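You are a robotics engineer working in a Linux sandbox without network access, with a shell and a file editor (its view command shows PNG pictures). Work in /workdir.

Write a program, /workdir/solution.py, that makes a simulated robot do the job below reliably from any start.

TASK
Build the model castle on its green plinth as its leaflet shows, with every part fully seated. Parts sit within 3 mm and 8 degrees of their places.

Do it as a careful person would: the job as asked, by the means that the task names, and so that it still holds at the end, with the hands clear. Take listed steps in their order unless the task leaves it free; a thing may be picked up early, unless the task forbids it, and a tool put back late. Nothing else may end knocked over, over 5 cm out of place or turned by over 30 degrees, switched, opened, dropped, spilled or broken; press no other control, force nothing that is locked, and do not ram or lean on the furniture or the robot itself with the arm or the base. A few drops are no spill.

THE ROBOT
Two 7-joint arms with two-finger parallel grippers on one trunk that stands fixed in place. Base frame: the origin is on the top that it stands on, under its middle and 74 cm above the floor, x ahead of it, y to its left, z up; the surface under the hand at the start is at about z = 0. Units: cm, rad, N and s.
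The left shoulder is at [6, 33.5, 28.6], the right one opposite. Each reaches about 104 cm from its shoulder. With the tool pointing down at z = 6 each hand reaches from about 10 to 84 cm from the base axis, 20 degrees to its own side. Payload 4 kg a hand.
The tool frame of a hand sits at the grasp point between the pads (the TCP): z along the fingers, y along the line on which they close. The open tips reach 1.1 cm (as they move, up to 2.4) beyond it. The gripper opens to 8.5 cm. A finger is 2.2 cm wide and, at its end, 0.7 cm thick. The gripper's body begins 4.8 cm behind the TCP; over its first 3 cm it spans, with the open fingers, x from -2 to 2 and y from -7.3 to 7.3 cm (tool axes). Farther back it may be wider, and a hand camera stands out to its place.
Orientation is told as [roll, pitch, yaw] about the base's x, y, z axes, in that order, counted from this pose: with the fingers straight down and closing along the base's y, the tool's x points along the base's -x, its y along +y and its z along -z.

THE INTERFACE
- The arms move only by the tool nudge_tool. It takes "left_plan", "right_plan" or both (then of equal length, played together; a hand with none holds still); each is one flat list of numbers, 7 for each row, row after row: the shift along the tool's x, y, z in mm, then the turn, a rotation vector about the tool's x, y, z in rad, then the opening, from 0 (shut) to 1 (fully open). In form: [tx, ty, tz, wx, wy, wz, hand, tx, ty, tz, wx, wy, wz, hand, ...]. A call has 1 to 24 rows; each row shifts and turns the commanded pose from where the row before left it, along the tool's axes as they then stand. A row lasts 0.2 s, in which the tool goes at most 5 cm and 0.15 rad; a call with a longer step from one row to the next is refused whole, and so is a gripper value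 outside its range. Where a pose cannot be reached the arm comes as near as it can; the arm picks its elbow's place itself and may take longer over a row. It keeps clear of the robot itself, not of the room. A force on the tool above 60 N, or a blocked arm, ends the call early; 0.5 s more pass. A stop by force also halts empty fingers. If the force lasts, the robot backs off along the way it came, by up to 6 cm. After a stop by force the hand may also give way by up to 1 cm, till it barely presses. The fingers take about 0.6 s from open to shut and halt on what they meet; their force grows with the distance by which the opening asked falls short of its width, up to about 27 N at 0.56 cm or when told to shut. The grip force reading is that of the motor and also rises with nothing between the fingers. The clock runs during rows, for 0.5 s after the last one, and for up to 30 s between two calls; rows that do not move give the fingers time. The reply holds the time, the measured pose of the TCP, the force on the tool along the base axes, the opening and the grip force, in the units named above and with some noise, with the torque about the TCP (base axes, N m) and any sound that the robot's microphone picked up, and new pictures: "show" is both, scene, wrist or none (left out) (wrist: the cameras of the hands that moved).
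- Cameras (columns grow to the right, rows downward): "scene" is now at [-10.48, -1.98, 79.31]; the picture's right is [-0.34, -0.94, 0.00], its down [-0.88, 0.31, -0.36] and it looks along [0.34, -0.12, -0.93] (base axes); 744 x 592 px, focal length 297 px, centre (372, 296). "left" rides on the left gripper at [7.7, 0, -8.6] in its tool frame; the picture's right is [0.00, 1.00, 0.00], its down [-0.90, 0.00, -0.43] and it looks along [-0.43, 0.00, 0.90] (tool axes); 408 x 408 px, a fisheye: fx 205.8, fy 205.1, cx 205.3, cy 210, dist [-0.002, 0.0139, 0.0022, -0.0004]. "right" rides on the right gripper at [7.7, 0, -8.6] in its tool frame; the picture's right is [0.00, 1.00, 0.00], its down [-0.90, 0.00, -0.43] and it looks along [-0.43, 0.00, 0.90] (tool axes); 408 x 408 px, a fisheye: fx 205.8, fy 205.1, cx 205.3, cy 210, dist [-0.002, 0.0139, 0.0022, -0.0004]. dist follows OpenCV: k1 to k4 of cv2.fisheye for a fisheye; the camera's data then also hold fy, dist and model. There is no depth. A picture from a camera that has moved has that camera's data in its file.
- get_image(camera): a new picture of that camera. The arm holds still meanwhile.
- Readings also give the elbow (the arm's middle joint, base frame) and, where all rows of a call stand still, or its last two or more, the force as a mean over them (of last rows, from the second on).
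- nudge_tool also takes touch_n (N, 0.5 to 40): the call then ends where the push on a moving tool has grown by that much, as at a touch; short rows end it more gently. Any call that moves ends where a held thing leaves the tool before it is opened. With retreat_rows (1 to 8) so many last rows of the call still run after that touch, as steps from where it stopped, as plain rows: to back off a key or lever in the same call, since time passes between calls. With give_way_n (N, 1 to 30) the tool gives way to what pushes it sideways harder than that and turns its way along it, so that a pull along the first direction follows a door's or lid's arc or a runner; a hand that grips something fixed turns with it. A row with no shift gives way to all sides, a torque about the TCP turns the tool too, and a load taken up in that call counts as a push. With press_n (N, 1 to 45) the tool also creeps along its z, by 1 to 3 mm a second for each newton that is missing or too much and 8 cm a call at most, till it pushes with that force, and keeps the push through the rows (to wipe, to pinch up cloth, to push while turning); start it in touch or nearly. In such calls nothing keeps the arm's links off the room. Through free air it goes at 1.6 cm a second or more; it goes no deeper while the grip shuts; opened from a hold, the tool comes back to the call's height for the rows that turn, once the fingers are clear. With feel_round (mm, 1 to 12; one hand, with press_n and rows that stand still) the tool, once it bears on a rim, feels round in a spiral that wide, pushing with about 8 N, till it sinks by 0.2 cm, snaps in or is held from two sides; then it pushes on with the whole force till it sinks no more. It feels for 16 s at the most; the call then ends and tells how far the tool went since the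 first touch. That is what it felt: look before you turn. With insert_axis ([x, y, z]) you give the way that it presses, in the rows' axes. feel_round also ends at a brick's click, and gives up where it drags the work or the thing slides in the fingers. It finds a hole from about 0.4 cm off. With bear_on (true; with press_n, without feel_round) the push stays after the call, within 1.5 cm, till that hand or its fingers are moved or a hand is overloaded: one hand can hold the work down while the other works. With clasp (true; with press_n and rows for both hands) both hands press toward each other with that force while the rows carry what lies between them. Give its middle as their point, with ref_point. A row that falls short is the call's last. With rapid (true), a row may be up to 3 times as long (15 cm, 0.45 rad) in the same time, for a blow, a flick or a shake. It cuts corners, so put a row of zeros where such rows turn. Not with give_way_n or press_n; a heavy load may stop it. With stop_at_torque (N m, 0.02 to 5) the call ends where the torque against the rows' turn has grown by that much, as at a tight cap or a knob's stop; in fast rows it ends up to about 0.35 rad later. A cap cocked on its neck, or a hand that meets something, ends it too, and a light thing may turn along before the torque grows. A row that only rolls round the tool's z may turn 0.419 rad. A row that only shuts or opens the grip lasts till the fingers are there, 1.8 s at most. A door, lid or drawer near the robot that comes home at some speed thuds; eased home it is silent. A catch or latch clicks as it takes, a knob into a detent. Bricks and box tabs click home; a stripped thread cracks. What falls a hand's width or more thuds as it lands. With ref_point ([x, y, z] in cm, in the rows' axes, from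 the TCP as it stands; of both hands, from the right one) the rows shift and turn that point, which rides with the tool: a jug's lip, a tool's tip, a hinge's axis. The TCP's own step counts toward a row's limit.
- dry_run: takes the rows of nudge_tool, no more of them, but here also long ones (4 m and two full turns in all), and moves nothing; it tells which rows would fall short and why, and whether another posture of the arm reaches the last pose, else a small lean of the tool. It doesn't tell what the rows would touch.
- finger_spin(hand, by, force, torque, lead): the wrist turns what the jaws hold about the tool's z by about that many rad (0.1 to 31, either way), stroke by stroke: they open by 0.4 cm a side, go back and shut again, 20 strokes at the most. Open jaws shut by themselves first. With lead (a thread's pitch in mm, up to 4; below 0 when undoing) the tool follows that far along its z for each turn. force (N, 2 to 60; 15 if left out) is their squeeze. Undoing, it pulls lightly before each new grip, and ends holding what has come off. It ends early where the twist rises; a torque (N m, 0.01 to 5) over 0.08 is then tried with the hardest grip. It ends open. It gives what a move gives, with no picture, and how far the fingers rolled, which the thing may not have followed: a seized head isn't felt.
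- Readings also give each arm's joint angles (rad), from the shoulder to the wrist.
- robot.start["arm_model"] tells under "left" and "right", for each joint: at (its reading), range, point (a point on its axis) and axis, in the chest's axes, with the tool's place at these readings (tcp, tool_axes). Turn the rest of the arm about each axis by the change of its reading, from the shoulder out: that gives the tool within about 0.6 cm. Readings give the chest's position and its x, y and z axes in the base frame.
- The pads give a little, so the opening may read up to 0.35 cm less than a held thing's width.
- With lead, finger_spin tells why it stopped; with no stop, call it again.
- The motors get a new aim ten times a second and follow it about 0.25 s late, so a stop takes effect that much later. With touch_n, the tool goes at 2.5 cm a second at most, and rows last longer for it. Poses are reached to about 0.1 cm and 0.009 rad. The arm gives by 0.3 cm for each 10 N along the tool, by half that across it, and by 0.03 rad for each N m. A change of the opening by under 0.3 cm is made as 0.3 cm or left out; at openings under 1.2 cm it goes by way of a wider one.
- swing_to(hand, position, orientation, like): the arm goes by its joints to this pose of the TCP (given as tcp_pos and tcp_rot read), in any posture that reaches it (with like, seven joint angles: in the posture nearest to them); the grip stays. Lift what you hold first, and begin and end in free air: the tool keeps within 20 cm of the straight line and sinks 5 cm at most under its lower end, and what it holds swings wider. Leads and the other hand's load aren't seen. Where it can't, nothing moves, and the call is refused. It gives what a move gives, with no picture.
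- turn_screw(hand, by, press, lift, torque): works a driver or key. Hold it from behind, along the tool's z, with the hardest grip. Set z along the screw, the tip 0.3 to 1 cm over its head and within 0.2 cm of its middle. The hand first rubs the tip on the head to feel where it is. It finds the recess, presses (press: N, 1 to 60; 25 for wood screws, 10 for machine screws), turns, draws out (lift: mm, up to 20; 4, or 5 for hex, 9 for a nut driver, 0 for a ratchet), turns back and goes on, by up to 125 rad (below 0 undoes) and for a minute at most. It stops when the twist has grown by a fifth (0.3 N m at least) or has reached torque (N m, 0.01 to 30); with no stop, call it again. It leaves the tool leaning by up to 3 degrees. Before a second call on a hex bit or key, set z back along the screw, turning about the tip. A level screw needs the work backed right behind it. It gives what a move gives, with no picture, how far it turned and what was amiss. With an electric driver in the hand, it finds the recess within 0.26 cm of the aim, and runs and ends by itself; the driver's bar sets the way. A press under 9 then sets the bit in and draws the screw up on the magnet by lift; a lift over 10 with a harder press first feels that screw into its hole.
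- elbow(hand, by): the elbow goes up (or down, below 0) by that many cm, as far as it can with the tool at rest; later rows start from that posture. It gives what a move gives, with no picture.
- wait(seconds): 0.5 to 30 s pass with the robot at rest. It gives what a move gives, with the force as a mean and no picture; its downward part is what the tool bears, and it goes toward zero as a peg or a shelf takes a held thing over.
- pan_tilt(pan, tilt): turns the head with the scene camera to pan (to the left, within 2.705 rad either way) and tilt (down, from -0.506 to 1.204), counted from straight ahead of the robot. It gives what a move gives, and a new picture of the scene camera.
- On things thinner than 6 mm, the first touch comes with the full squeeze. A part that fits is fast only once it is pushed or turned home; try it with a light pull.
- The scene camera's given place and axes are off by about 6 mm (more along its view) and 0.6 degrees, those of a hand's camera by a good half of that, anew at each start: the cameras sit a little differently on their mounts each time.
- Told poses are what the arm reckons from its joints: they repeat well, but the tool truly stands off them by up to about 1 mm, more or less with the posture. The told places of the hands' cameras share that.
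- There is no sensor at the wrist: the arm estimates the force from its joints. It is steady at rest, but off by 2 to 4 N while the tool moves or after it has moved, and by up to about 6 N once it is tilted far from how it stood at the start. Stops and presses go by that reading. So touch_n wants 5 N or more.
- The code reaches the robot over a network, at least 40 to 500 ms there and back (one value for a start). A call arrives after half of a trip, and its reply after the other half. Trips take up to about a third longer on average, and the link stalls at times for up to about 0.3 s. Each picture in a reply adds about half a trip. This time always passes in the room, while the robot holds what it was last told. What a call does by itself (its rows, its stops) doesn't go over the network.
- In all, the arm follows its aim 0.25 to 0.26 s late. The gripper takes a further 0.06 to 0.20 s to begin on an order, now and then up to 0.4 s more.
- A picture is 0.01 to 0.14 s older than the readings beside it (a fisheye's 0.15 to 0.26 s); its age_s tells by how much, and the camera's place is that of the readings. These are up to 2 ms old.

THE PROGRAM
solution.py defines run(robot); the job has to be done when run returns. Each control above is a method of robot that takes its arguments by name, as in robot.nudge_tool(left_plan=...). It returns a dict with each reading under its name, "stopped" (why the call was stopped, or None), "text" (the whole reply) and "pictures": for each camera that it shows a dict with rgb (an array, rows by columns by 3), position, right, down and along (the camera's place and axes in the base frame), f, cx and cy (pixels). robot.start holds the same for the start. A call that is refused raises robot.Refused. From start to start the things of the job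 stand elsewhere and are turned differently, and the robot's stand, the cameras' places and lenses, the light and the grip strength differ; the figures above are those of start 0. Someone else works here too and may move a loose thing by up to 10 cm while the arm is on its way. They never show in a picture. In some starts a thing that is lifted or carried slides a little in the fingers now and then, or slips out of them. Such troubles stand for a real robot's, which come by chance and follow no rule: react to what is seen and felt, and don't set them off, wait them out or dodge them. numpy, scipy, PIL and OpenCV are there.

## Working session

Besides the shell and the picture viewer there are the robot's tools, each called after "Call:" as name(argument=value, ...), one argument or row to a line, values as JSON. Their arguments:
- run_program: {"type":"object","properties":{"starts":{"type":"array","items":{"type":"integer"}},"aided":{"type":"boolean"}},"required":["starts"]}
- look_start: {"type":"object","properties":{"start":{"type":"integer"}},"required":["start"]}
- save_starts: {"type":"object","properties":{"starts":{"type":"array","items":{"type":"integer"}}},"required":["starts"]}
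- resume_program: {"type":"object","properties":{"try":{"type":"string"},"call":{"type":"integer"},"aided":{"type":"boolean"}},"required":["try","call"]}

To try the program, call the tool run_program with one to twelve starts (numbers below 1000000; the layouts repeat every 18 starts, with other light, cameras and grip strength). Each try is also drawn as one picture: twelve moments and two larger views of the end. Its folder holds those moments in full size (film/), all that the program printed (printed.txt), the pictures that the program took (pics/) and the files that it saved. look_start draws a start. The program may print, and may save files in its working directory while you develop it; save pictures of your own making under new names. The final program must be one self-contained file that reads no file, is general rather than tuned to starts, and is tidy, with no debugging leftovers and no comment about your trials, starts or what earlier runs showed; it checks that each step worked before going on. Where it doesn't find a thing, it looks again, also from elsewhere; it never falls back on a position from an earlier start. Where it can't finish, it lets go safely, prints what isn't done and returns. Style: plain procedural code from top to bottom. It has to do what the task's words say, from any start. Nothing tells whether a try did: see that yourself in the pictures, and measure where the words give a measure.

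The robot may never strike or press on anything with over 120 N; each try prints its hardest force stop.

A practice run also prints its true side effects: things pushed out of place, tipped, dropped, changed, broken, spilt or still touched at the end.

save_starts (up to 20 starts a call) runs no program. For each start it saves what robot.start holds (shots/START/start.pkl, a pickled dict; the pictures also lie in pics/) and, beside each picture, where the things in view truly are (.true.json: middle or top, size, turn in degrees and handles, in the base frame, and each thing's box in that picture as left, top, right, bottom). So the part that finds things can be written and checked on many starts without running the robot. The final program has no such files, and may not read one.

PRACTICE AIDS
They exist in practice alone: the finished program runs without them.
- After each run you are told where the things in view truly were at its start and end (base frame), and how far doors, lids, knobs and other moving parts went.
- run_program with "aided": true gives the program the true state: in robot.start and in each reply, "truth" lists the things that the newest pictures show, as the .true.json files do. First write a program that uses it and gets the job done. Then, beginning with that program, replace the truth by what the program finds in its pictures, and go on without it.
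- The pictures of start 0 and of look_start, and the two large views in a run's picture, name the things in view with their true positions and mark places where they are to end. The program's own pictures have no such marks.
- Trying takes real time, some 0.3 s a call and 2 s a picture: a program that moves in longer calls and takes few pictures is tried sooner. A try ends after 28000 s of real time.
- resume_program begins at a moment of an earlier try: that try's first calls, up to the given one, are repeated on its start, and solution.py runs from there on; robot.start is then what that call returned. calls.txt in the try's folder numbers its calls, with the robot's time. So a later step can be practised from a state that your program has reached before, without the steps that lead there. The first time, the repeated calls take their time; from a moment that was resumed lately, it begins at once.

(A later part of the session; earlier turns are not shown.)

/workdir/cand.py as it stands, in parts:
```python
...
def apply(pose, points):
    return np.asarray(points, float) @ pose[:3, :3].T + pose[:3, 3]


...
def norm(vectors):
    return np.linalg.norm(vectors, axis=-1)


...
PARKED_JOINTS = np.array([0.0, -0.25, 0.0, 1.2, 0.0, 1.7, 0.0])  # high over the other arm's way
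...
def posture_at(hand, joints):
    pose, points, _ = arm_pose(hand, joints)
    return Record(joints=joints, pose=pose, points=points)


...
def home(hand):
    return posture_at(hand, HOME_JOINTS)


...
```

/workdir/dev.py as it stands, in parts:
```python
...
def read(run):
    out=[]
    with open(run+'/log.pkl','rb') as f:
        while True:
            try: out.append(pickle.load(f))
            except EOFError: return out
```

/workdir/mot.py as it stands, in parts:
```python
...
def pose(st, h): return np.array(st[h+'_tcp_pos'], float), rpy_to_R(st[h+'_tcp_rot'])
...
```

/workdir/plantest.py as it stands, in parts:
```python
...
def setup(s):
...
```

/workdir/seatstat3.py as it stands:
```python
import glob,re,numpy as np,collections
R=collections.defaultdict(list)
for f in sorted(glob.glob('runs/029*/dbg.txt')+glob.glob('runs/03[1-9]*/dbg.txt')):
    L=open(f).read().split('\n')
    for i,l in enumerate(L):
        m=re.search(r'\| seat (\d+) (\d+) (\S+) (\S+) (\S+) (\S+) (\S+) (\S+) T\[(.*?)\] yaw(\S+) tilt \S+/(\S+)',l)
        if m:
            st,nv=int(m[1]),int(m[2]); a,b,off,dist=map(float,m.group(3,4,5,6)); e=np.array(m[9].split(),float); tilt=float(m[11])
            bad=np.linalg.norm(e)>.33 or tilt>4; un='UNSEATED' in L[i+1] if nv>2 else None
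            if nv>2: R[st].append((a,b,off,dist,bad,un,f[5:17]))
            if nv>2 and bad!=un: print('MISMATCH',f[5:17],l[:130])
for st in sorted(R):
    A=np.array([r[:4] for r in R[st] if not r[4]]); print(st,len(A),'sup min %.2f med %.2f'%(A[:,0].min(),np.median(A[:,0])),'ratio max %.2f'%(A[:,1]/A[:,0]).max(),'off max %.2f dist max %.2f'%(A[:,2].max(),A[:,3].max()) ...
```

```bash
cd /workdir && cat > seatstat4.py <<'E'
import glob,re,numpy as np
for f in sorted(glob.glob('runs/02[3-9]*/dbg.txt')+glob.glob('runs/03[1-9]*/dbg.txt')):
    L=open(f).read().split('\n')
    for i,l in enumerate(L):
        m=re.search(r'\| seat (\d+) (\d+) (\S+) (\S+) (\S+) (\S+) (\S+) (\S+) T\[(.*?)\] yaw(\S+) tilt \S+/(\S+)',l)
        if m:
            st,nv=int(m[1]),int(m[2]); a,b,off,dist=map(float,m.group(3,4,5,6)); e=np.array(m[9].split(),float); tilt=float(m[11])
            bad=np.linalg.norm(e)>.33 or tilt>4; un='UNSEATED' in L[i+1]
            if nv>2 and (bad or un or b>1.15*a): print(f[5:17],'step',st,'sup',a,b,'ratio %.2f'%(b/max(a,.01)),'off',off,dist,'true err %.2f tilt %.0f'%(np.linalg.norm(e),tilt),'BAD' if bad else '','UN' if un else '')
E
python3 seatstat4.py | tail -70; python3 seatstat3.py | tail -16
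```

```text
027_start39/ step 2 sup 0.3 0.48 ratio 1.60 off 1.0 1.21 true err 0.89 tilt 2 BAD UN
027_start46/ step 14 sup 0.42 0.5 ratio 1.19 off 0.11 0.34 true err 0.21 tilt 4  
028_start45/ step 14 sup 0.42 0.54 ratio 1.29 off 0.1 0.25 true err 0.20 tilt 4  UN
028_start45/ step 14 sup 0.47 0.55 ratio 1.17 off 0.13 0.21 true err 0.11 tilt 3  
028_start45/ step 14 sup 0.41 0.48 ratio 1.17 off 0.15 0.23 true err 0.13 tilt 3  
028_start45/ step 14 sup 0.44 0.51 ratio 1.16 off 0.15 0.17 true err 0.11 tilt 2  
028_start46/ step 14 sup 0.41 0.51 ratio 1.24 off 0.22 0.23 true err 0.16 tilt 2  
028_start46/ step 14 sup 0.38 0.51 ratio 1.34 off 0.34 0.34 true err 0.25 tilt 3  UN
028_start46/ step 14 sup 0.4 0.5 ratio 1.25 off 0.16 0.3 true err 0.18 tilt 4  
029_start216 step 14 sup 0.41 0.49 ratio 1.20 off 0.2 0.22 true err 0.19 tilt 1  
029_start217 step 14 sup 0.43 0.51 ratio 1.19 off 0.19 0.33 true err 0.17 tilt 2  
029_start218 step 14 sup 0.46 0.56 ratio 1.22 off 0.3 0.27 true err 0.24 tilt 1  
029_start218 step 2 sup 0.16 0.23 ratio 1.44 off 0.46 0.93 true err 4.75 tilt 108 BAD UN
029_start218 step 0 sup 0.33 0.44 ratio 1.33 off 0.32 0.71 true err 0.34 tilt 8 BAD UN
029_start218 step 14 sup 0.42 0.5 ratio 1.19 off 0.26 0.32 true err 0.17 tilt 1  
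029_start218 step 14 sup 0.41 0.49 ratio 1.20 off 0.22 0.26 true err 0.19 tilt 1  
029_start219 step 14 sup 0.43 0.52 ratio 1.21 off 0.21 0.39 true err 0.21 tilt 4  
029_start219 step 14 sup 0.37 0.5 ratio 1.35 off 0.24 0.46 true err 0.28 tilt 4  UN
029_start219 step 14 sup 0.42 0.49 ratio 1.17 off 0.12 0.37 true err 0.18 tilt 4  
029_start221 step 14 sup 0.42 0.52 ratio 1.24 off 0.16 0.3 true err 0.16 tilt 4  
029_start221 step 14 sup 0.44 0.55 ratio 1.25 off 0.16 0.33 true err 0.16 tilt 4  
031_start222 step 14 sup 0.43 0.5 ratio 1.16 off 0.15 0.26 true err 0.19 tilt 2  
031_start223 step 14 sup 0.43 0.52 ratio 1.21 off 0.18 0.37 true err 0.23 tilt 4  
031_start224 step 14 sup 0.43 0.56 ratio 1.30 off 0.23 0.45 true err 0.24 tilt 4  UN
031_start225 step 5 sup 0.36 0.4 ratio 1.11 off 0.27 0.48 true err 0.11 tilt 0  UN
031_start225 step 14 sup 0.41 0.54 ratio 1.32 off 0.16 0.32 true err 0.11 tilt 3  
031_start226 step 0 sup 0.32 0.37 ratio 1.16 off 0.27 0.33 true err 0.11 tilt 0  
031_start227 step 14 sup 0.43 0.5 ratio 1.16 off 0.07 0.3 true err 0.16 tilt 4  
031_start229 step 1 sup 0.37 0.43 ratio 1.16 off 0.26 0.27 true err 0.25 tilt 0  
031_start229 step 0 sup 0.32 0.39 ratio 1.22 off 0.38 0.45 true err 0.28 tilt 0  UN
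031_start229 step 3 sup 0.4 0.47 ratio 1.17 off 0.26 0.28 true err 0.10 tilt 0  
031_start229 step 0 sup 0.37 0.43 ratio 1.16 off 0.27 0.31 true err 0.12 tilt 0  
031_start229 step 11 sup 0.5 0.56 ratio 1.12 off 0.23 0.49 true err 0.22 tilt 0  UN
031_start229 step 14 sup 0.46 0.53 ratio 1.15 off 0.16 0.3 true err 0.22 tilt 3  
031_start229 step 14 sup 0.43 0.51 ratio 1.19 off 0.19 0.29 true err 0.17 tilt 3  
032_start230 step 14 sup 0.42 0.51 ratio 1.21 off 0.16 0.28 true err 0.11 tilt 2  
032_start231 step 14 sup 0.46 0.56 ratio 1.22 off 0.25 0.26 true err 0.24 tilt 1  
032_start233 step 3 sup 0.35 0.41 ratio 1.17 off 0.28 0.32 true err 0.15 tilt 0  
032_start233 step 0 sup 0.3 0.38 ratio 1.27 off 0.31 0.36 true err 0.11 tilt 0  
032_start233 step 14 sup 0.42 0.5 ratio 1.19 off 0.13 0.26 true err 0.16 tilt 3  
032_start233 step 14 sup 0.37 0.45 ratio 1.22 off 0.15 0.31 true err 0.13 tilt 3  
032_start233 step 0 sup 0.32 0.39 ratio 1.22 off 0.4 0.42 true err 0.16 tilt 0  
032_start246 step 14 sup 0.47 0.55 ratio 1.17 off 0.17 0.27 true err 0.08 tilt 3  
033_start255 step 14 sup 0.43 0.53 ratio 1.23 off 0.18 0.31 true err 0.18 tilt 4  
033_start256 step 14 sup 0.45 0.53 ratio 1.18 off 0.2 0.32 true err 0.10 tilt 3  
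033_start256 step 14 sup 0.41 0.52 ratio 1.27 off 0.24 0.38 true err 0.17 tilt 3  
033_start259 step 14 sup 0.45 0.55 ratio 1.22 off 0.17 0.31 true err 0.25 tilt 4  
033_start259 step 14 sup 0.46 0.54 ratio 1.17 off 0.15 0.33 true err 0.25 tilt 4  
033_start260 step 11 sup 0.37 0.44 ratio 1.19 off 0.18 0.41 true err 0.04 tilt 0  
033_start260 step 12 sup 0.36 0.46 ratio 1.28 off 0.16 0.25 true err 0.13 tilt 0  
033_start260 step 11 sup 0.46 0.53 ratio 1.15 off 0.14 0.19 true err 0.05 tilt 0  
033_start260 step 14 sup 0.44 0.54 ratio 1.23 off 0.12 0.26 true err 0.15 tilt 4  
033_start260 step 14 sup 0.42 0.49 ratio 1.17 off 0.11 0.33 true err 0.18 tilt 4  
033_start261 step 14 sup 0.4 0.48 ratio 1.20 off 0.11 0.3 true err 0.12 tilt 4  
033_start261 step 14 sup 0.38 0.48 ratio 1.26 off 0.17 0.41 true err 0.18 tilt 4  
033_start265 step 14 sup 0.42 0.53 ratio 1.26 off 0.16 0.26 true err 0.15 tilt 4  
033_start265 step 14 sup 0.43 0.54 ratio 1.26 off 0.14 0.28 true err 0.15 tilt 4  
034_start272 step 14 sup 0.35 0.48 ratio 1.37 off 0.12 0.3 true err 0.13 tilt 4  
034_start273 step 14 sup 0.45 0.52 ratio 1.16 off 0.13 0.16 true err 0.07 tilt 1  
034_start274 step 14 sup 0.43 0.52 ratio 1.21 off 0.15 0.29 true err 0.10 tilt 4  
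034_start274 step 14 sup 0.45 0.53 ratio 1.18 off 0.16 0.29 true err 0.12 tilt 4  
034_start278 step 14 sup 0.36 0.55 ratio 1.53 off 0.25 0.45 true err 0.36 tilt 3 BAD 
034_start278 step 14 sup 0.4 0.51 ratio 1.27 off 0.19 0.44 true err 0.34 tilt 3 BAD 
034_start283 step 1 sup 0.29 0.53 ratio 1.83 off 0.4 0.84 true err 0.37 tilt 11 BAD UN
034_start283 step 14 sup 0.41 0.52 ratio 1.27 off 0.16 0.31 true err 0.22 tilt 4  
034_start283 step 14 sup 0.42 0.54 ratio 1.29 off 0.1 0.28 true err 0.22 tilt 4  
034_start285 step 14 sup 0.43 0.56 ratio 1.30 off 0.18 0.3 true err 0.04 tilt 4  
034_start285 step 14 sup 0.39 0.56 ratio 1.44 off 0.2 0.37 true err 0.04 tilt 4  
034_start287 step 14 sup 0.44 0.53 ratio 1.20 off 0.12 0.31 true err 0.09 tilt 4  
034_start287 step 14 sup 0.41 0.53 ratio 1.29 off 0.14 0.31 true err 0.11 tilt 4  
MISMATCH 034_start278  816 2339 | seat 14 4 0.40 0.51 0.19 0.44 1.19 0.04 T[-0.01 0.33 -0.07] yaw+0 tilt 0/3 <ov94>
0 92 sup min 0.30 med 0.44 ratio max 1.27 off max 0.42 dist max 0.45
1 88 sup min 0.32 med 0.43 ratio max 1.16 off max 0.30 dist max 0.35
2 82 sup min 0.36 med 0.48 ratio max 1.11 off max 0.26 dist max 0.35
3 35 sup min 0.35 med 0.47 ratio max 1.17 off max 0.28 dist max 0.32
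4 5 sup min 0.44 med 0.52 ratio max 1.02 off max 0.05 dist max 0.12
5 12 sup min 0.28 med 0.36 ratio max 1.14 off max 0.81 dist max 0.84
6 66 sup min 0.37 med 0.48 ratio max 1.08 off max 0.20 dist max 0.27
7 13 sup min 0.39 med 0.49 ratio max 1.13 off max 0.24 dist max 0.40
8 16 sup min 0.40 med 0.47 ratio max 1.07 off max 0.14 dist max 0.38
9 21 sup min 0.38 med 0.45 ratio max 1.10 off max 0.26 dist max 0.68
10 12 sup min 0.36 med 0.41 ratio max 1.07 off max 0.18 dist max 0.43
11 55 sup min 0.37 med 0.49 ratio max 1.19 off max 0.23 dist max 0.49
12 51 sup min 0.36 med 0.51 ratio max 1.28 off max 0.18 dist max 0.51
13 12 sup min 0.32 med 0.43 ratio max 1.06 off max 0.14 dist max 0.27
14 58 sup min 0.35 med 0.43 ratio max 1.44 off max 0.30 dist max 0.46
```

```bash
cd /workdir && grep -h -A0 "| pennant" runs/03*/dbg.txt | cut -c1-100; grep -n "def by_pennant" -A32 src/30_finding.py
```

```text
 661 2147 | pennant -0.95 T[0.05 0.12 -0.07] yaw+3 tilt 0/2
--
 637 2044 | pennant 1.49 T[-0.01 0.09 -0.06] yaw-1 tilt 0/4
--
 734 2507 | pennant 6.67 T[-0.18 0.23 -0.05] yaw-6 tilt 0/3
--
 770 2594 | pennant -1.68 T[0.15 0.19 -0.05] yaw+4 tilt 0/4
--
 815 2701 | pennant -7.45 T[0.17 0.16 -0.07] yaw+8 tilt 0/4
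--
 849 2778 | pennant -1.67 T[0.08 0.03 -0.07] yaw+2 tilt 0/2
--
 802 2555 | pennant 6.17 T[-0.19 0.01 -0.06] yaw-6 tilt 0/3
--
 844 2659 | pennant 2.94 T[0.01 0.04 -0.06] yaw-1 tilt 0/3
--
 692 2099 | pennant 1.14 T[-0.04 0.11 -0.05] yaw-2 tilt 0/1
--
 555 1755 | pennant 3.16 T[-0.09 -0.05 -0.05] yaw-1 tilt 0/4
--
1037 3084 | pennant 8.06 T[-0.18 0.21 -0.08] yaw-7 tilt 0/3
--
1071 3173 | pennant -0.04 T[0.07 0.21 -0.08] yaw+2 tilt 0/3
--
 564 1549 | pennant 8.13 T[-0.14 0.02 -0.02] yaw-6 tilt 0/2
--
 597 1631 | pennant -3.94 T[0.00 0.06 -0.03] yaw+4 tilt 0/2
--
 831 2121 | pennant -5.65 T[0.10 0.21 -0.09] yaw+7 tilt 0/4
--
 862 2189 | pennant 2.79 T[-0.04 0.14 -0.09] yaw-1 tilt 0/1
--
 864 2419 | pennant -1.40 T[0.06 0.05 -0.05] yaw+1 tilt 0/2
--
 677 1615 | pennant 3.34 T[-0.10 0.19 -0.05] yaw-2 tilt 0/3
--
 572 1647 | pennant 2.82 T[0.02 0.08 -0.03] yaw+0 tilt 0/3
--
 652 1695 | pennant -0.51 T[0.10 0.14 -0.05] yaw+1 tilt 0/4
--
 733 1843 | pennant -1.54 T[0.03 0.06 -0.03] yaw+3 tilt 0/3
--
 823 2054 | pennant -0.80 T[0.10 0.21 -0.07] yaw-0 tilt 0/4
--
 786 2075 | pennant -2.99 T[0.02 0.13 -0.02] yaw+3 tilt 0/4
--
 667 1724 | pennant -0.27 T[0.02 0.06 -0.07] yaw-0 tilt 0/4
--
 626 1609 | pennant 4.49 T[-0.09 0.10 -0.04] yaw-3 tilt 0/4
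--
 661 1759 | pennant -1.62 T[0.08 0.09 -0.05] yaw+2 tilt 0/4
--
 703 1818 | pennant -2.66 T[0.01 0.06 -0.05] yaw+3 tilt 0/1
--
 563 1507 | pennant 0.03 T[0.04 0.08 -0.03] yaw+1 tilt 0/4
--
 687 1832 | pennant 0.07 T[-0.05 0.13 -0.05] yaw+0 tilt 0/4
--
 761 2209 | pennant 8.54 T[-0.27 0.11 -0.07] yaw-8 tilt 0/1
--
 795 2292 | pennant 1.19 T[0.00 0.32 -0.07] yaw-0 tilt 0/3
--
 806 2151 | pennant 4.33 T[-0.15 0.15 -0.05] yaw-4 tilt 0/4
--
 599 1714 | pennant 3.35 T[-0.02 0.03 -0.02] yaw-3 tilt 0/4
--
 727 1790 | pennant 0.24 T[-0.00 0.17 -0.04] yaw+2 tilt 0/4
252:def by_pennant(part, pose, views):
253-    """A flag's pose, turned on its pole to where the views show most red; the pennant is too thin for edges."""
254-    if part.name != "flag":
255-        return pose
256-    pennant = part.shape.skin[part.shape.skin[:, 0] > 0.9] * (1, 0, 1)
257-    poses = [pose @ turn(z=angle) for angle in np.arange(-0.4, 0.41, 0.01)]
258-    points = np.array([apply(pose, pennant) for pose in poses])
259-    red = sum(likeness(view, colours_at(view, points))[..., PART_COLOURS.index("red")] for view in views)
260-    return poses[ndimage.gaussian_filter1d(red.mean(1), 2).argmax()]
261-
262-
263-def by_lattice(pose, views):
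264-    """A portcullis's pose, turned over if the views show its bars at the end where its plain band should be."""
265-    x, z = np.meshgrid(np.arange(-15, 15) * 0.13, np.arange(0.1, 1.2, 0.15))
266-
267-    def bars(pose):
268-        rows = [colours_at(view, apply(pose, np.dstack([x, 0 * x, z]))).sum(-1) for view in views]
269-        return abs((np.array(rows) * np.exp(2j * np.pi * x / 0.65)).sum(-1)).sum()
270-
271-    return max(pose, pose @ shift(z=7.3) @ turn(y=np.pi), key=bars)
272-
273-
274-def by_merlons(pose, views, others):
275-    """The long wall's pose, moved along by whole merlons to where the views best show its ends."""
276-    shape, spread = SHAPES["long wall"], [0.01] * 3 + [0.001] * 3
277-    fits = [fit_pose(shape, pose @ shift(x=1.8 * k), views, spread, (2,), others) for k in range(-3, 4)]
278-    return max(fits, key=lambda fit: merit(shape, fit, views, others)).pose
279-
280-
281-def rate(part, views, others=()):
282-    """Rates a fitted part by its edges, its colour and its footing."""
283-    part.rating = merit(part.shape, part, views, others) - oddness(part.shape, part.pose, others)
284-
```

```bash
cd /workdir && cat src/30_finding.py | sed -n 1,378p
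```

```text
# ---------------------------------------------------------------- finding the parts

CELL = 0.3
GOOD_RATING, FAIR_RATING, LEAST_RATING = 0.58, 0.47, 0.38
LEVELS = np.arange(0, 10.6, 0.45)
# Colours against that of the wooden board (warmth, greenness, lightness): their means and spreads.
COLOURS = {
    "grey": ((-0.46, -0.07, -0.05), (0.10, 0.022, 0.25)),
    "white": ((-0.35, -0.05, 0.25), (0.10, 0.02, 0.25)),
    "black": ((-0.23, -0.06, -0.95), (0.15, 0.03, 0.25)),
    "blue": ((-0.95, -0.11, -0.35), (0.25, 0.05, 0.4)),
    "red": ((0.25, -0.2, -0.3), (0.25, 0.05, 0.4)),
    "wood": ((0.02, 0.0, -0.15), (0.12, 0.025, 0.4)),
    "mat": ((-0.35, 0.03, -0.55), (0.12, 0.025, 0.4)),
    "green": ((-0.6, 0.4, -0.4), (0.25, 0.15, 0.4)),
}
PART_COLOURS = list(COLOURS)[:5]
# How much a part of each colour may look like each of them, in glare or shade.
LOOKS = np.array([(1, 0.6, 0.7, 0, 0), (0.6, 1, 0.5, 0, 0), (0.3, 0, 1, 0, 0), (0, 0, 0, 1, 0), (0, 0, 0, 0, 1.5)])


def tints(rgb):
    red, green, blue = np.moveaxis(np.log(np.asarray(rgb, np.float32) + 6), -1, 0)
    return np.stack([red - blue, green - (red + blue) / 2, (red + green + blue) / 3], -1)


def measure_wood(views):
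    """Takes the board's colour in each camera as the reference for all colours."""
    spots = (np.random.default_rng(0).random((600, 2)) - 0.5) * BOARD_SIZE + BOARD_MIDDLE
    spots = spots[(abs(spots) > PLINTH.bounds[:2, 1] + 2).any(1)]
    spots = apply(S.plinth, np.c_[spots, np.full(len(spots), BOARD_TOP - PLINTH_TOP)])
    for camera in {view.camera for view in views}:
        seen = [colours_at(view, spots)[unblocked(view, spots)] for view in views if view.camera == camera]
        S.wood[camera] = np.median(tints(np.vstack(seen)), 0)


def likeness(view, rgb):
    """How much each colour sample is like each of the parts' colours, from 0 to 1."""
    means, spreads = np.array(list(COLOURS.values()), np.float32).transpose(1, 0, 2)
    off = (tints(rgb)[..., None, :] - S.wood[view.camera] - means) / spreads
    odds = (1 + (off ** 2).sum(-1) / 6) ** -4
    return odds[..., :len(PART_COLOURS)] / (odds.sum(-1, keepdims=True) + 0.003)


def top_view(view, corner, size):
    """A view drawn on the table's plane: where it has edges (as doubled directions) and part colours."""
    xs, ys = (corner[k] + CELL * np.arange(size[k]) for k in (0, 1))
    spots = np.stack(np.meshgrid(xs, ys, 0.0), -1)[:, :, 0]
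    image = colours_at(view, spots)
    dx, dy = (cv2.Sobel(image, -1, *d, scale=1 / 8) / (norm(image)[..., None] + 90) for d in ((1, 0), (0, 1)))
    edges = np.stack([(dy * dy - dx * dx).sum(-1), -2 * (dx * dy).sum(-1)], -1)
    edges /= norm(edges)[..., None] + 0.02 ** 2
    coarse = spots[1::3, 1::3]
    clear = cv2.resize(np.float32(unblocked(view, coarse.reshape(-1, 3)).reshape(coarse.shape[:2])), tuple(size)) > 0.99
    weight = np.float32(clear * (25 / np.maximum(norm(spots - camera_pose(view)[:3, 3]), 20)) ** 2)[..., None]
    return np.dstack([edges, likeness(view, image), np.ones_like(weight)]) * weight


def evidence(views, corner, size):
    """The mean of the top views at each of the heights: levels x rows x columns x channels."""
    total = np.zeros((len(LEVELS), size[1], size[0], 3 + len(PART_COLOURS)), np.float32)
    for view in views:
        eye = camera_pose(view)[:3, 3]
        plan = top_view(view, corner - 20 * CELL, size + 40)
        for level, z in zip(total, LEVELS):
            scale = eye[2] / max(eye[2] - z, 1)
            warp = np.c_[np.eye(2) * scale, (corner - eye[:2]) * (scale - 1) / CELL + 20]
            level += cv2.warpAffine(plan, warp, tuple(size), flags=cv2.INTER_LINEAR | cv2.WARP_INVERSE_MAP)
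    return total[..., :-1] / (total[..., -1:] + 0.2)


def resting(shape, rest, yaw):
    """The pose of a shape that rests at height 0 with its middle over the origin."""
    pose = turn(z=yaw) @ rest @ shift(*-shape.middle)
    return shift(z=-apply(pose, shape.skin)[:, 2].min()) @ pose


def faces_up(shape, pose):
    """Points just under the faces of a shape that are seen from above, one for each cell of the table."""
    points = (np.argwhere(shape.voxels) - 0.5) * VOXEL + shape.bounds[:, 0]
    points = points[np.argsort(-apply(pose, points)[:, 2])]
    points = points[np.unique(np.round(apply(pose, points)[:, :2] / CELL) @ (1, 1000), return_index=True)[1]]
    deeper = points - 0.7 * pose[2, :3]
    return np.where(inside(shape.solids, deeper)[:, None], deeper, points)


def templates(shape):
    """For each way to rest and each yaw: the pose, and where the evidence should show the shape."""
    for rest in shape.rests:
        pose = resting(shape, rest, 0)
        eyes = apply(inv(pose), [(11, 11, 30), (-11, 11, 30), (11, -11, 30), (-11, -11, 30)])
        points, along, _ = (np.vstack(a) for a in zip(*[outline(shape, eye) for eye in eyes]))
        level = abs(along @ pose[2, :3]) < 0.5
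        points, along = points[level], along[level]
        tops = shape.skin if shape.colour == "red" else faces_up(shape, pose)  # a flag shows little from above
        pick = np.random.default_rng(0)
        some, few = pick.permutation(len(points))[:70], pick.permutation(len(tops))[:25]
        around = apply(pose, pick.choice(tops, 2000)) + pick.normal(size=(2000, 3)) * (1, 1, 0)
        gap = cKDTree(apply(pose, shape.skin)[:, :2]).query(around[:, :2])[0]
        around = around[(gap > 0.5) & (gap < 1.2)][:30]
        span = 2 * np.pi / (shape.turns if abs(rest[2, 2]) > 0.99 else 1)
        count = 1 if span < 0.3 else int(span * norm(apply(pose, shape.skin)[:, :2]).max() / 0.5) + 1
        for yaw in np.arange(count) * span / count:
            at = turn(z=yaw) @ pose
            way = along[some] @ at[:3, :3].T
            yield Record(pose=at, edges=apply(at, points[some]), angles=np.arctan2(way[:, 1], way[:, 0]),
                         tops=apply(at, tops[few]), around=apply(turn(z=yaw), around),
                         length=len(points) / 4 * 0.3, area=len(tops) * CELL ** 2)


def open_ground(spots):
    """Which spots lie on the table and are free of the robot and the leaflet."""
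    u, v, _ = apply(inv(S.leaflet), spots * (1, 1, 0)).T
    on_top = (abs(apply(inv(S.table), spots)[:, :2]) < TABLE_SIZE / 2 - 1).all(1)
    near_robot = cKDTree(S.robot_points[S.robot_points[:, 2] < 4, :2]).query(spots[:, :2])[0] < 1
    return on_top & ~near_robot & ((abs(u) > LEAFLET.bounds[0, 1]) | (v < 0))


def footings(spots):
    """How a part may stand at the spots: flat, or leaning off an edge of the board.

    Gives the lean and the spots that it may hold for, at the height of the part's underside.
    """
    yield np.eye(4), spots + UP * ground(spots)[:, None]
    local = apply(inv(S.plinth), spots)[:, :2] - BOARD_MIDDLE
    for out in np.array([(1, 0), (-1, 0), (0, 1), (0, -1)]):
        beyond = local @ out - abs(out @ BOARD_SIZE) / 2
        astride = (beyond > -0.3) & (beyond < 2.7) & (abs(local) < BOARD_SIZE / 2 + 2.7).all(1)
        yield turn(*0.28 * np.cross(UP, S.plinth[:3, :2] @ out)), spots[astride] + UP * 0.6


def evidence_table(views, corner, size):
    """A function that looks up the evidence in a stretch of the table, and the spots there that show colour.

    Channels 0 to 11 are edges by direction; the parts' colours follow.
    """
    volume = evidence(views, corner, np.int32(np.array(size) / CELL))
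    mixes = [(np.cos(a), np.sin(a), *0 * LOOKS[0]) for a in np.arange(12) * np.pi / 6] + [(0, 0, *row) for row in LOOKS]
    border = (8, 8), (40, 40), (40, 40)
    table = np.array([np.pad(np.int8(np.rint(volume @ np.float32(mix) * 80)), border) for mix in mixes])
    strides = np.array(table.strides[::-1]) // table.itemsize
    pitch, origin = np.array([CELL, CELL, LEVELS[1]]), np.array([*corner - 40 * CELL, -8 * LEVELS[1]])

    def lookup(points, channel, spots):
        steps = np.int32(np.round(points / pitch)) @ strides[:3] + channel * strides[3]
        cells = np.int32(np.round((spots - origin) / pitch)) @ strides[:3]
        return table.ravel().take(steps[:, None] + cells, mode="clip").sum(0, np.int16) / (80 * len(steps))

    rows, columns = np.nonzero(ndimage.maximum_filter(volume[:17, ..., 2:].sum(-1).max(0), 5) > 0.4)
    spots = np.c_[corner + np.c_[columns, rows] * CELL, np.zeros(len(rows))]
    return lookup, spots[open_ground(spots)]


def candidates(name, lookup, spots, count):
    """Rough poses for a part: where the evidence fits its templates best."""
    shape, peaks = SHAPES[name], []
    colour = 12 + PART_COLOURS.index(shape.colour)
    for lean, places in footings(spots):
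        for template in shape.templates:
            tops = lookup(apply(lean, template.tops), colour, places)
            likely = tops > min(0.3, 0.7 * tops.max(initial=0))
            where = places[likely]
            contrast = tops[likely] - lookup(apply(lean, template.around), colour, where)
            edges = lookup(apply(lean, template.edges), np.int32(np.round(template.angles / np.pi * 12)) % 12, where)
            scores = edges * template.length ** 0.25 + 1.2 * contrast * template.area ** 0.1
            peaks += [(scores[k], where[k], lean, template) for k in np.argsort(-scores)[:25]]
    kept = []
    for _, spot, lean, template in sorted(peaks, key=lambda peak: -peak[0]):
        near = [c for c in kept if norm(c.spot - spot) < 3.5]
        pose = shift(*spot) @ lean @ template.pose
        if len(near) < 4 and not any(c.pose[:3, 2] @ pose[:3, 2] > (0.97 if pose[2, 2] > 0.9 else 0.4) for c in near):
            kept.append(Record(name=name, shape=shape, spot=spot, pose=pose))
            if len(kept) == count:
                break
    return kept


def nearest_views(views, point, count):
    """The views that show a point best."""
    clear = [v for v in views if unblocked(v, point + np.array([2 * UP, -2 * UP])).all()]
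    return sorted(clear, key=lambda view: norm(camera_pose(view)[:3, 3] - point))[:count]


def centre(part):
    return apply(part.pose, part.shape.middle)


def over_ground(points):
    """How high a thing's points are over the ground; a step that it barely overlaps stands beside it."""
    return points[:, 2] - np.minimum(ground(points), ground(points, inset=0.4).max())


def hovering(shape, pose):
    """How far a shape is above the table or the board; below 0 in it."""
    return over_ground(apply(pose, shape.skin)).min()


def settled(shape, pose):
    """The pose near this one in which a shape rests on the table, the board or both."""
    for _ in range(2):
        points = apply(pose, shape.skin)
        pivot, gaps = np.array([*apply(pose, shape.middle)[:2], points[:, 2].max()]), over_ground(points)
        x, y = (points - pivot)[gaps < gaps.min() + 1.2, :2].T
        lift, *lean = linprog([1, 0, 0], -np.c_[np.ones(len(x)), y, -x], gaps[gaps < gaps.min() + 1.2],
                              bounds=[(None, None), (-0.25, 0.25), (-0.25, 0.25)]).x
        pose = shift(*pivot + lift * UP) @ turn(*lean) @ shift(*-pivot) @ pose
    return pose


def distance(shape, pose, other):
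    """How far apart two poses of a shape are, at the most."""
    points = shape.skin[::10]
    return norm(apply(pose, points) - apply(other, points)).max()


def oddness(shape, pose, others):
    """How much speaks against a pose: resting neither on the ground nor on another thing, or not being upright."""
    gap = hovering(shape, pose)
    if gap < 0 and ground(apply(pose, shape.middle)) == PLINTH_TOP:
        gap = min(gap + POCKET_DEPTH, 0)
    if gap > 0.25 and others:
        points = np.vstack([apply(at, other.skin) for other, at in others])
        gap = min(gap, cKDTree(points).query(apply(pose, shape.skin), distance_upper_bound=gap)[0].min())
    return 0.3 * max(abs(gap) - 0.25, 0) + 0.03 * (pose[2, 2] < 0.7)


def best_fit(part, starts, views, others=()):
    """Fits a part from several poses, as they are and as they would settle, and keeps the best."""
    shape = part.shape
    at_rest = [settled(shape, start) for start in starts]
    propped = [a for a, b in zip(starts, at_rest) if norm(a[:3, 2] - b[:3, 2]) > 0.08 or abs(a - b)[2, 3] > 0.45]
    fits = [fit_pose(shape, start, views, (0.4, 0.4, 0.15, 0.06, 0.06, 0.2), (5, 4, 3, 2), others)
            for start in at_rest + propped]
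    best = max(fits, key=lambda fit: merit(shape, fit, views, others) - oddness(shape, fit.pose, others))
    part.pose, part.support = best.pose, best.support


def coloured(shape, pose, views, others=()):
    """The share of a shape's picture in the views that has its colour."""
    points = apply(pose, shape.middle + (shape.skin[::5] - shape.middle) * 0.9)
    shares = [likeness(view, colours_at(view, points))[unblocked(view, points, others)] for view in views]
    return (np.vstack([np.zeros((1, len(LOOKS))), *shares]) @ LOOKS[PART_COLOURS.index(shape.colour)]).mean()


def merit(shape, fit, views, others=()):
    """How well a fit agrees with the views, in its edges and in its colour."""
    return fit.support + 0.3 * coloured(shape, fit.pose, views, others)


def by_pennant(part, pose, views):
    """A flag's pose, turned on its pole to where the views show most red; the pennant is too thin for edges."""
    if part.name != "flag":
        return pose
    pennant = part.shape.skin[part.shape.skin[:, 0] > 0.9] * (1, 0, 1)
    poses = [pose @ turn(z=angle) for angle in np.arange(-0.4, 0.41, 0.01)]
    points = np.array([apply(pose, pennant) for pose in poses])
    red = sum(likeness(view, colours_at(view, points))[..., PART_COLOURS.index("red")] for view in views)
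    return poses[ndimage.gaussian_filter1d(red.mean(1), 2).argmax()]


def by_lattice(pose, views):
    """A portcullis's pose, turned over if the views show its bars at the end where its plain band should be."""
    x, z = np.meshgrid(np.arange(-15, 15) * 0.13, np.arange(0.1, 1.2, 0.15))

    def bars(pose):
        rows = [colours_at(view, apply(pose, np.dstack([x, 0 * x, z]))).sum(-1) for view in views]
        return abs((np.array(rows) * np.exp(2j * np.pi * x / 0.65)).sum(-1)).sum()

    return max(pose, pose @ shift(z=7.3) @ turn(y=np.pi), key=bars)


def by_merlons(pose, views, others):
    """The long wall's pose, moved along by whole merlons to where the views best show its ends."""
    shape, spread = SHAPES["long wall"], [0.01] * 3 + [0.001] * 3
    fits = [fit_pose(shape, pose @ shift(x=1.8 * k), views, spread, (2,), others) for k in range(-3, 4)]
    return max(fits, key=lambda fit: merit(shape, fit, views, others)).pose


def rate(part, views, others=()):
    """Rates a fitted part by its edges, its colour and its footing."""
    part.rating = merit(part.shape, part, views, others) - oddness(part.shape, part.pose, others)


def examine(part, views):
    """Fits and rates a rough find."""
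    views = nearest_views(views, centre(part), 7)
    best_fit(part, [part.pose], views)
    rate(part, views)
    return part


def covers(part, points, margin):
    """Which points lie over or under a part, or within a margin of that."""
    return cKDTree(apply(part.pose, part.shape.skin)[:, :2]).query(points[:, :2])[0] < margin


def choose(pool, wanted):
    """The best rated candidates that don't overlap, as many of each name as are wanted at most."""
    rows = [[c.name == name for c in pool] for name in wanted]
    limits = list(wanted.values())
    for k, a in enumerate(pool):
        for b in pool[:k]:
            if norm(centre(a) - centre(b)) < 15 and max(covers(p, apply(q.pose, q.shape.skin[::7]), 0.25).mean()
                                                        for p, q in ((a, b), (b, a))) > 0.25:
                rows.append([c is a or c is b for c in pool])
                limits.append(1)
    gains = [(c.rating - 0.3) * len(c.shape.skin) ** 0.2 for c in pool]
    best = milp(-np.array(gains), constraints=LinearConstraint(np.array(rows, float), ub=limits),
                integrality=1, bounds=(0, 1)).x
    return [c for c, chosen in zip(pool, best) if chosen > 0.5]


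def polish(part, views, others=()):
    """Tries the part turned over, tipped over, shifted and turned, and keeps what the views support best."""
    views, middle = nearest_views(views, centre(part), 7), centre(part)
    about = shift(*part.shape.middle)
    starts = [part.pose @ about @ flip @ inv(about) for flip in (UPRIGHT, ON_HEAD, turn(y=np.pi))]
    if part.name == "flag":
        starts = [start @ turn(z=k * np.pi / 4) for start in starts[:2] for k in range(8)]
        starts.append(part.pose @ shift(z=8.6) @ ON_HEAD)  # the same pennant with the pole on its other side
    best_fit(part, starts, views, others)
    if part.name == "long wall":
        best_fit(part, [by_merlons(part.pose, views, others)], views, others)
    if part.support < 0.36:
        starts = [shift(*middle[:2], ground(middle)) @ resting(part.shape, rest, k * np.pi / 6)
                  for rest in part.shape.rests for k in range(12)]
        rough = [fit_pose(part.shape, start, views, (1, 1, 0.1, 0.02, 0.02, 0.3), (16, 12, 8), others).pose
                 for start in starts]
        best_fit(part, [part.pose] + rough, views, others)
    if part.support < 0.42:
        nudges = np.vstack([np.zeros(3), np.random.default_rng(0).normal(size=(8, 3)) * (0.3, 0.3, 0.1)])
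        best_fit(part, [shift(*middle + (x, y, 0)) @ turn(z=yaw) @ shift(*-middle) @ part.pose for x, y, yaw in nudges],
                 views, others)
    if views and part.name == "portcullis" and part.pose[2, 2] < 0.9:
        pose = by_lattice(part.pose, views)
        best_fit(part, [pose @ shift(z=z) for z in np.arange(-2, 2.1, 0.5)], views, others)
    if views:
        part.pose = by_pennant(part, part.pose, views)
    rate(part, views, others)


def tumble(part, views, others):
    """The part, or a better fit of it in any attitude, since one that has fallen may lean on something."""
    shape, random = part.shape, np.random.default_rng(0)
    ground_spot = centre(part) * (1, 1, 0) + UP * ground(centre(part))
    starts = []
    for rest, yaw in product((UPRIGHT, ON_FACE, ON_END, ON_HEAD), np.arange(36) * np.pi / 18):
        spot = ground_spot + random.uniform((-1.2, -1.2, 0), (1.2, 1.2, 1.2))
        starts.append(shift(*spot) @ turn(*random.normal(size=2) * 0.2) @ resting(shape, rest, yaw))
    fits = [fit_pose(shape, start, views, (1, 1, 1, 0.4, 0.4, 0.4), (16, 12, 8, 6, 4, 3), others) for start in starts]
    fits.sort(key=lambda fit: -merit(shape, fit, views, others))
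    other = Record(**vars(part))
    best_fit(other, [fit.pose for fit in fits[:5]], views, others)
    polish(other, views, others)
    return other if other.rating > part.rating + 0.08 else part


def find_parts(wanted, views, corner, size, known=()):
    """The parts in a stretch of the table, apart from the known ones; wanted tells how many of each name."""
    lookup, spots = evidence_table(views, corner, size)
    for part in known:
        spots = spots[~covers(part, spots, 0.8)]
    pool, chosen = [], []
    for _ in range(2):
        for name, count in wanted.items():
            free = spots
            for part in chosen:
                if part.rating > GOOD_RATING:
                    free = free[~covers(part, free, 1.0)]
            if sum(part.name == name and part.rating > GOOD_RATING for part in chosen) < count:
                pool += [examine(c, views) for c in candidates(name, lookup, free, 4 + 3 * count)]
        pool = [c for c in pool if c.rating > 0.3]
        chosen = choose(pool, wanted) if pool else []
    for part in chosen:
        polish(part, views)
    return chosen
```

```bash
cd /workdir && cat dev.py | head -50; cat slips.py | head -40; cat plantest.py | head -60
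```

```text
"""Logging proxy for the robot (development only)."""
import pickle, os, time
class Log:
    def __init__(s, robot, verbose=False):
        s._r=robot; s.start=robot.start; s.Refused=robot.Refused; s.log=[]; s.verbose=verbose
        s._f=open('log.pkl','wb'); s.n=0; s.truth=robot.start.get('truth',[]); s.time=0
        pickle.dump(('start',{},{k:v for k,v in robot.start.items() if k!='pictures'}),s._f)
    def __getattr__(s,name):
        f=getattr(s._r,name)
        def call(**kw):
            s.n+=1
            try: r=f(**kw)
            except s.Refused as e:
                pickle.dump((name,kw,{'refused':str(e)}),s._f); s._f.flush(); print('  [%d] REFUSED'%s.n,name,str(e)[:300]); raise
            pickle.dump((name,kw,{k:v for k,v in r.items() if k!='pictures'}),s._f); s._f.flush()
            if r.get('truth'): s.truth=r['truth']
            s.time=r.get('time',s.time)
            return r
        return call
def read(run):
    out=[]
    with open(run+'/log.pkl','rb') as f:
        while True:
            try: out.append(pickle.load(f))
            except EOFError: return out
import dev,glob,numpy as np,sys
for d in sorted(glob.glob('runs/0[12]*_start*')):
    try: L=dev.read(d)
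    except Exception: continue
    grip={};
    for i,(n,kw,r) in enumerate(L):
        if 'left_grip_width' not in r: continue
        for h in('left','right'):
            w,f=r[h+'_grip_width'],r[h+'_finger_force']; p=np.array(r[h+'_tcp_pos'])
            if h not in grip and f>15 and w>.2: grip[h]=[i,r['time'],p,w,0,p,0]
            elif h in grip:
                g=grip[h]; g[4]+=np.linalg.norm(p-g[5]); g[5]=p
                if 'left the tool' in str(r.get('stopped')) and h in str(r['stopped']) and kw.get(h+'_plan',[0])[-1]==0:
                    pl=next((t['centre'] for _,_,q in L for t in q.get('truth',[]) if 'plinth' in t['name']),None)
                    print(d[5:],h,'w%.1f'%g[3],'calls',i-g[0],'t %.1f'%(r['time']-g[1]),'path %.0f'%g[4],'rel plinth',(p-pl).round() if pl is not None else p,str(r['stopped'])[:20]); del grip[h]
                elif f<10 or w<.1: del grip[h]
from devrun import *
import devrun as D
exec(open('fake.py').read().replace('globals().update','D.__dict__.update'))
D.dbg=lambda *a,**k:LAST.__setitem__(0,a[1]) if k.get('quiet') else None
prepare()
def setup(s):
    R=FakeRobot(s); D.dev_start(R,s)
    if os.path.exists('cache/found%d.pkl'%s) and os.path.exists('cache/survey%d.pkl'%s):
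        D._load(s); S.parts=[Record(name=n,shape=SHAPES[n],pose=p) for n,p in pickle.load(open('cache/found%d.pkl'%s,'rb'))]
    S.holders=[Record(shape=HOLDERS[p.name],pose=None,part=p) for p in S.parts if p.name in HOLDERS]
    for p in S.parts:
        q=settled(p.shape,p.pose)
        if distance(p.shape,q,p.pose)<.4: p.pose=q
        note_holder(p)
if __name__=='__main__':
  for s in map(int,sys.argv[1:]):
    setup(s); out=[]
    for step,(name,*_) in enumerate(STEPS):
        part=[p for p in loose_parts() if p.name==name][0]; t=time.time()
        P=plan_pick(part,step); t=time.time()-t
        if P: P.action=LAST[0]
        if P is None: out.append('%s NONE %.0fs'%(name,t))
        elif P.action!='place' or t>4 or P.cost>.85: out.append('%s %s %s w%.1f sl%.1f/%.1f c%.1f m%.2f %.0fs'%(name,P.hand[0],P.action,P.width,slant(part.pose@P.spin@P.pose),slant(P.pose),P.cost,P.margin,t))
        part.pose=seat_of(step); S.built[step]=part
    print(s,'; '.join(out),flush=True)
```

```bash
cd /workdir && cat > carry.py <<'E'
import dev,glob,numpy as np,sys
# height profile of the TCP while something is held (rows integrated from plans)
from scipy.spatial.transform import Rotation as Ro
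for d in sorted(glob.glob('runs/%s_start*'%sys.argv[1])):
    L=dev.read(d); prev=None; out=[]; cur={}
    for i,(n,kw,r) in enumerate(L):
        if 'left_grip_width' not in r: continue
        for h in('left','right'):
            w,f=r[h+'_grip_width'],r[h+'_finger_force']
            held=f>15 and w>.2
            if held and h not in cur: cur[h]=dict(i=i,z=[],w=w,sw=0)
            elif h in cur and not held:
                c=cur.pop(h); z=np.array(c['z'] or [0]); out.append('%d:w%.1f zmax%.0f n%d/%d%s'%(c['i'],c['w'],z.max(),(z>20).sum(),len(z),' SW' if c['sw'] else ''))
            elif h in cur:
                if n=='swing_to' and kw['hand']==h: cur[h]['sw']=1
                if h+'_plan' in kw and not any(k in kw for k in('touch_n','press_n')):
                    R=Ro.from_euler('xyz',prev[h+'_tcp_rot'])*Ro.from_rotvec([0,np.pi,0]); p=np.array(prev[h+'_tcp_pos'])
                    for row in np.reshape(kw[h+'_plan'],(-1,7)):
                        p=p+R.apply(row[:3]/10); R=R*Ro.from_rotvec(row[3:6]); cur[h]['z'].append(p[2])
        prev=r
    print(d[-3:],' | '.join(o for o in out if float(o.split('zmax')[1].split()[0])>22))
E
python3 carry.py 034; python3 - <<'E'
from plantest import *
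setup(4); print(home('left').pose[:3,3], posture_at('left',PARKED_JOINTS).pose[:3,3])
E
```

```text
272 161:w1.2 zmax26 n31/55 | 239:w4.0 zmax23 n5/25 | 249:w4.0 zmax27 n51/54 | 306:w0.4 zmax23 n26/33 | 349:w6.2 zmax26 n20/51 SW | 506:w4.8 zmax26 n14/43 SW | 637:w0.5 zmax25 n28/44
273 196:w5.1 zmax23 n5/28 | 205:w1.2 zmax26 n35/41 | 237:w4.6 zmax27 n123/137 | 252:w1.2 zmax23 n35/39 | 282:w4.0 zmax23 n10/56 | 295:w4.0 zmax23 n23/50 | 354:w0.4 zmax23 n26/33 | 385:w6.2 zmax23 n4/20 | 396:w2.6 zmax26 n35/48 SW | 589:w4.8 zmax26 n26/48 | 655:w4.6 zmax26 n28/52 SW | 683:w0.5 zmax25 n28/41
274 201:w1.2 zmax26 n14/39 SW | 282:w0.4 zmax23 n26/33 | 366:w4.4 zmax59 n27/41 SW | 487:w4.8 zmax26 n24/47 SW | 515:w4.6 zmax26 n47/58 | 543:w0.5 zmax25 n28/42
277 146:w1.2 zmax27 n19/31 | 176:w5.1 zmax23 n4/20 | 185:w1.2 zmax23 n8/36 | 265:w4.0 zmax23 n12/27 | 321:w0.4 zmax23 n28/35 | 448:w4.4 zmax26 n45/53 SW | 658:w0.5 zmax25 n28/47
278 339:w0.4 zmax23 n25/33 | 397:w4.3 zmax26 n17/40 SW | 470:w4.2 zmax26 n52/65 | 587:w4.8 zmax26 n28/55 SW | 742:w0.5 zmax25 n28/41
283 145:w1.2 zmax26 n37/53 | 283:w4.0 zmax23 n2/18 | 293:w4.0 zmax23 n24/53 | 451:w4.2 zmax23 n2/14 | 461:w0.4 zmax26 n21/22 | 667:w4.9 zmax26 n35/48 SW
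285 171:w5.1 zmax23 n3/18 | 182:w1.2 zmax23 n16/53 | 301:w0.4 zmax25 n50/57 | 361:w4.4 zmax27 n50/62 | 479:w4.9 zmax25 n5/21 SW | 530:w4.8 zmax26 n18/35 | 584:w0.5 zmax23 n4/17
287 144:w1.2 zmax35 n44/56 | 278:w0.4 zmax23 n26/33 | 707:w0.5 zmax23 n4/21
[35.70758814 14.65257293 26.155688  ] [35.77003639 32.88558807 60.35293095]
```

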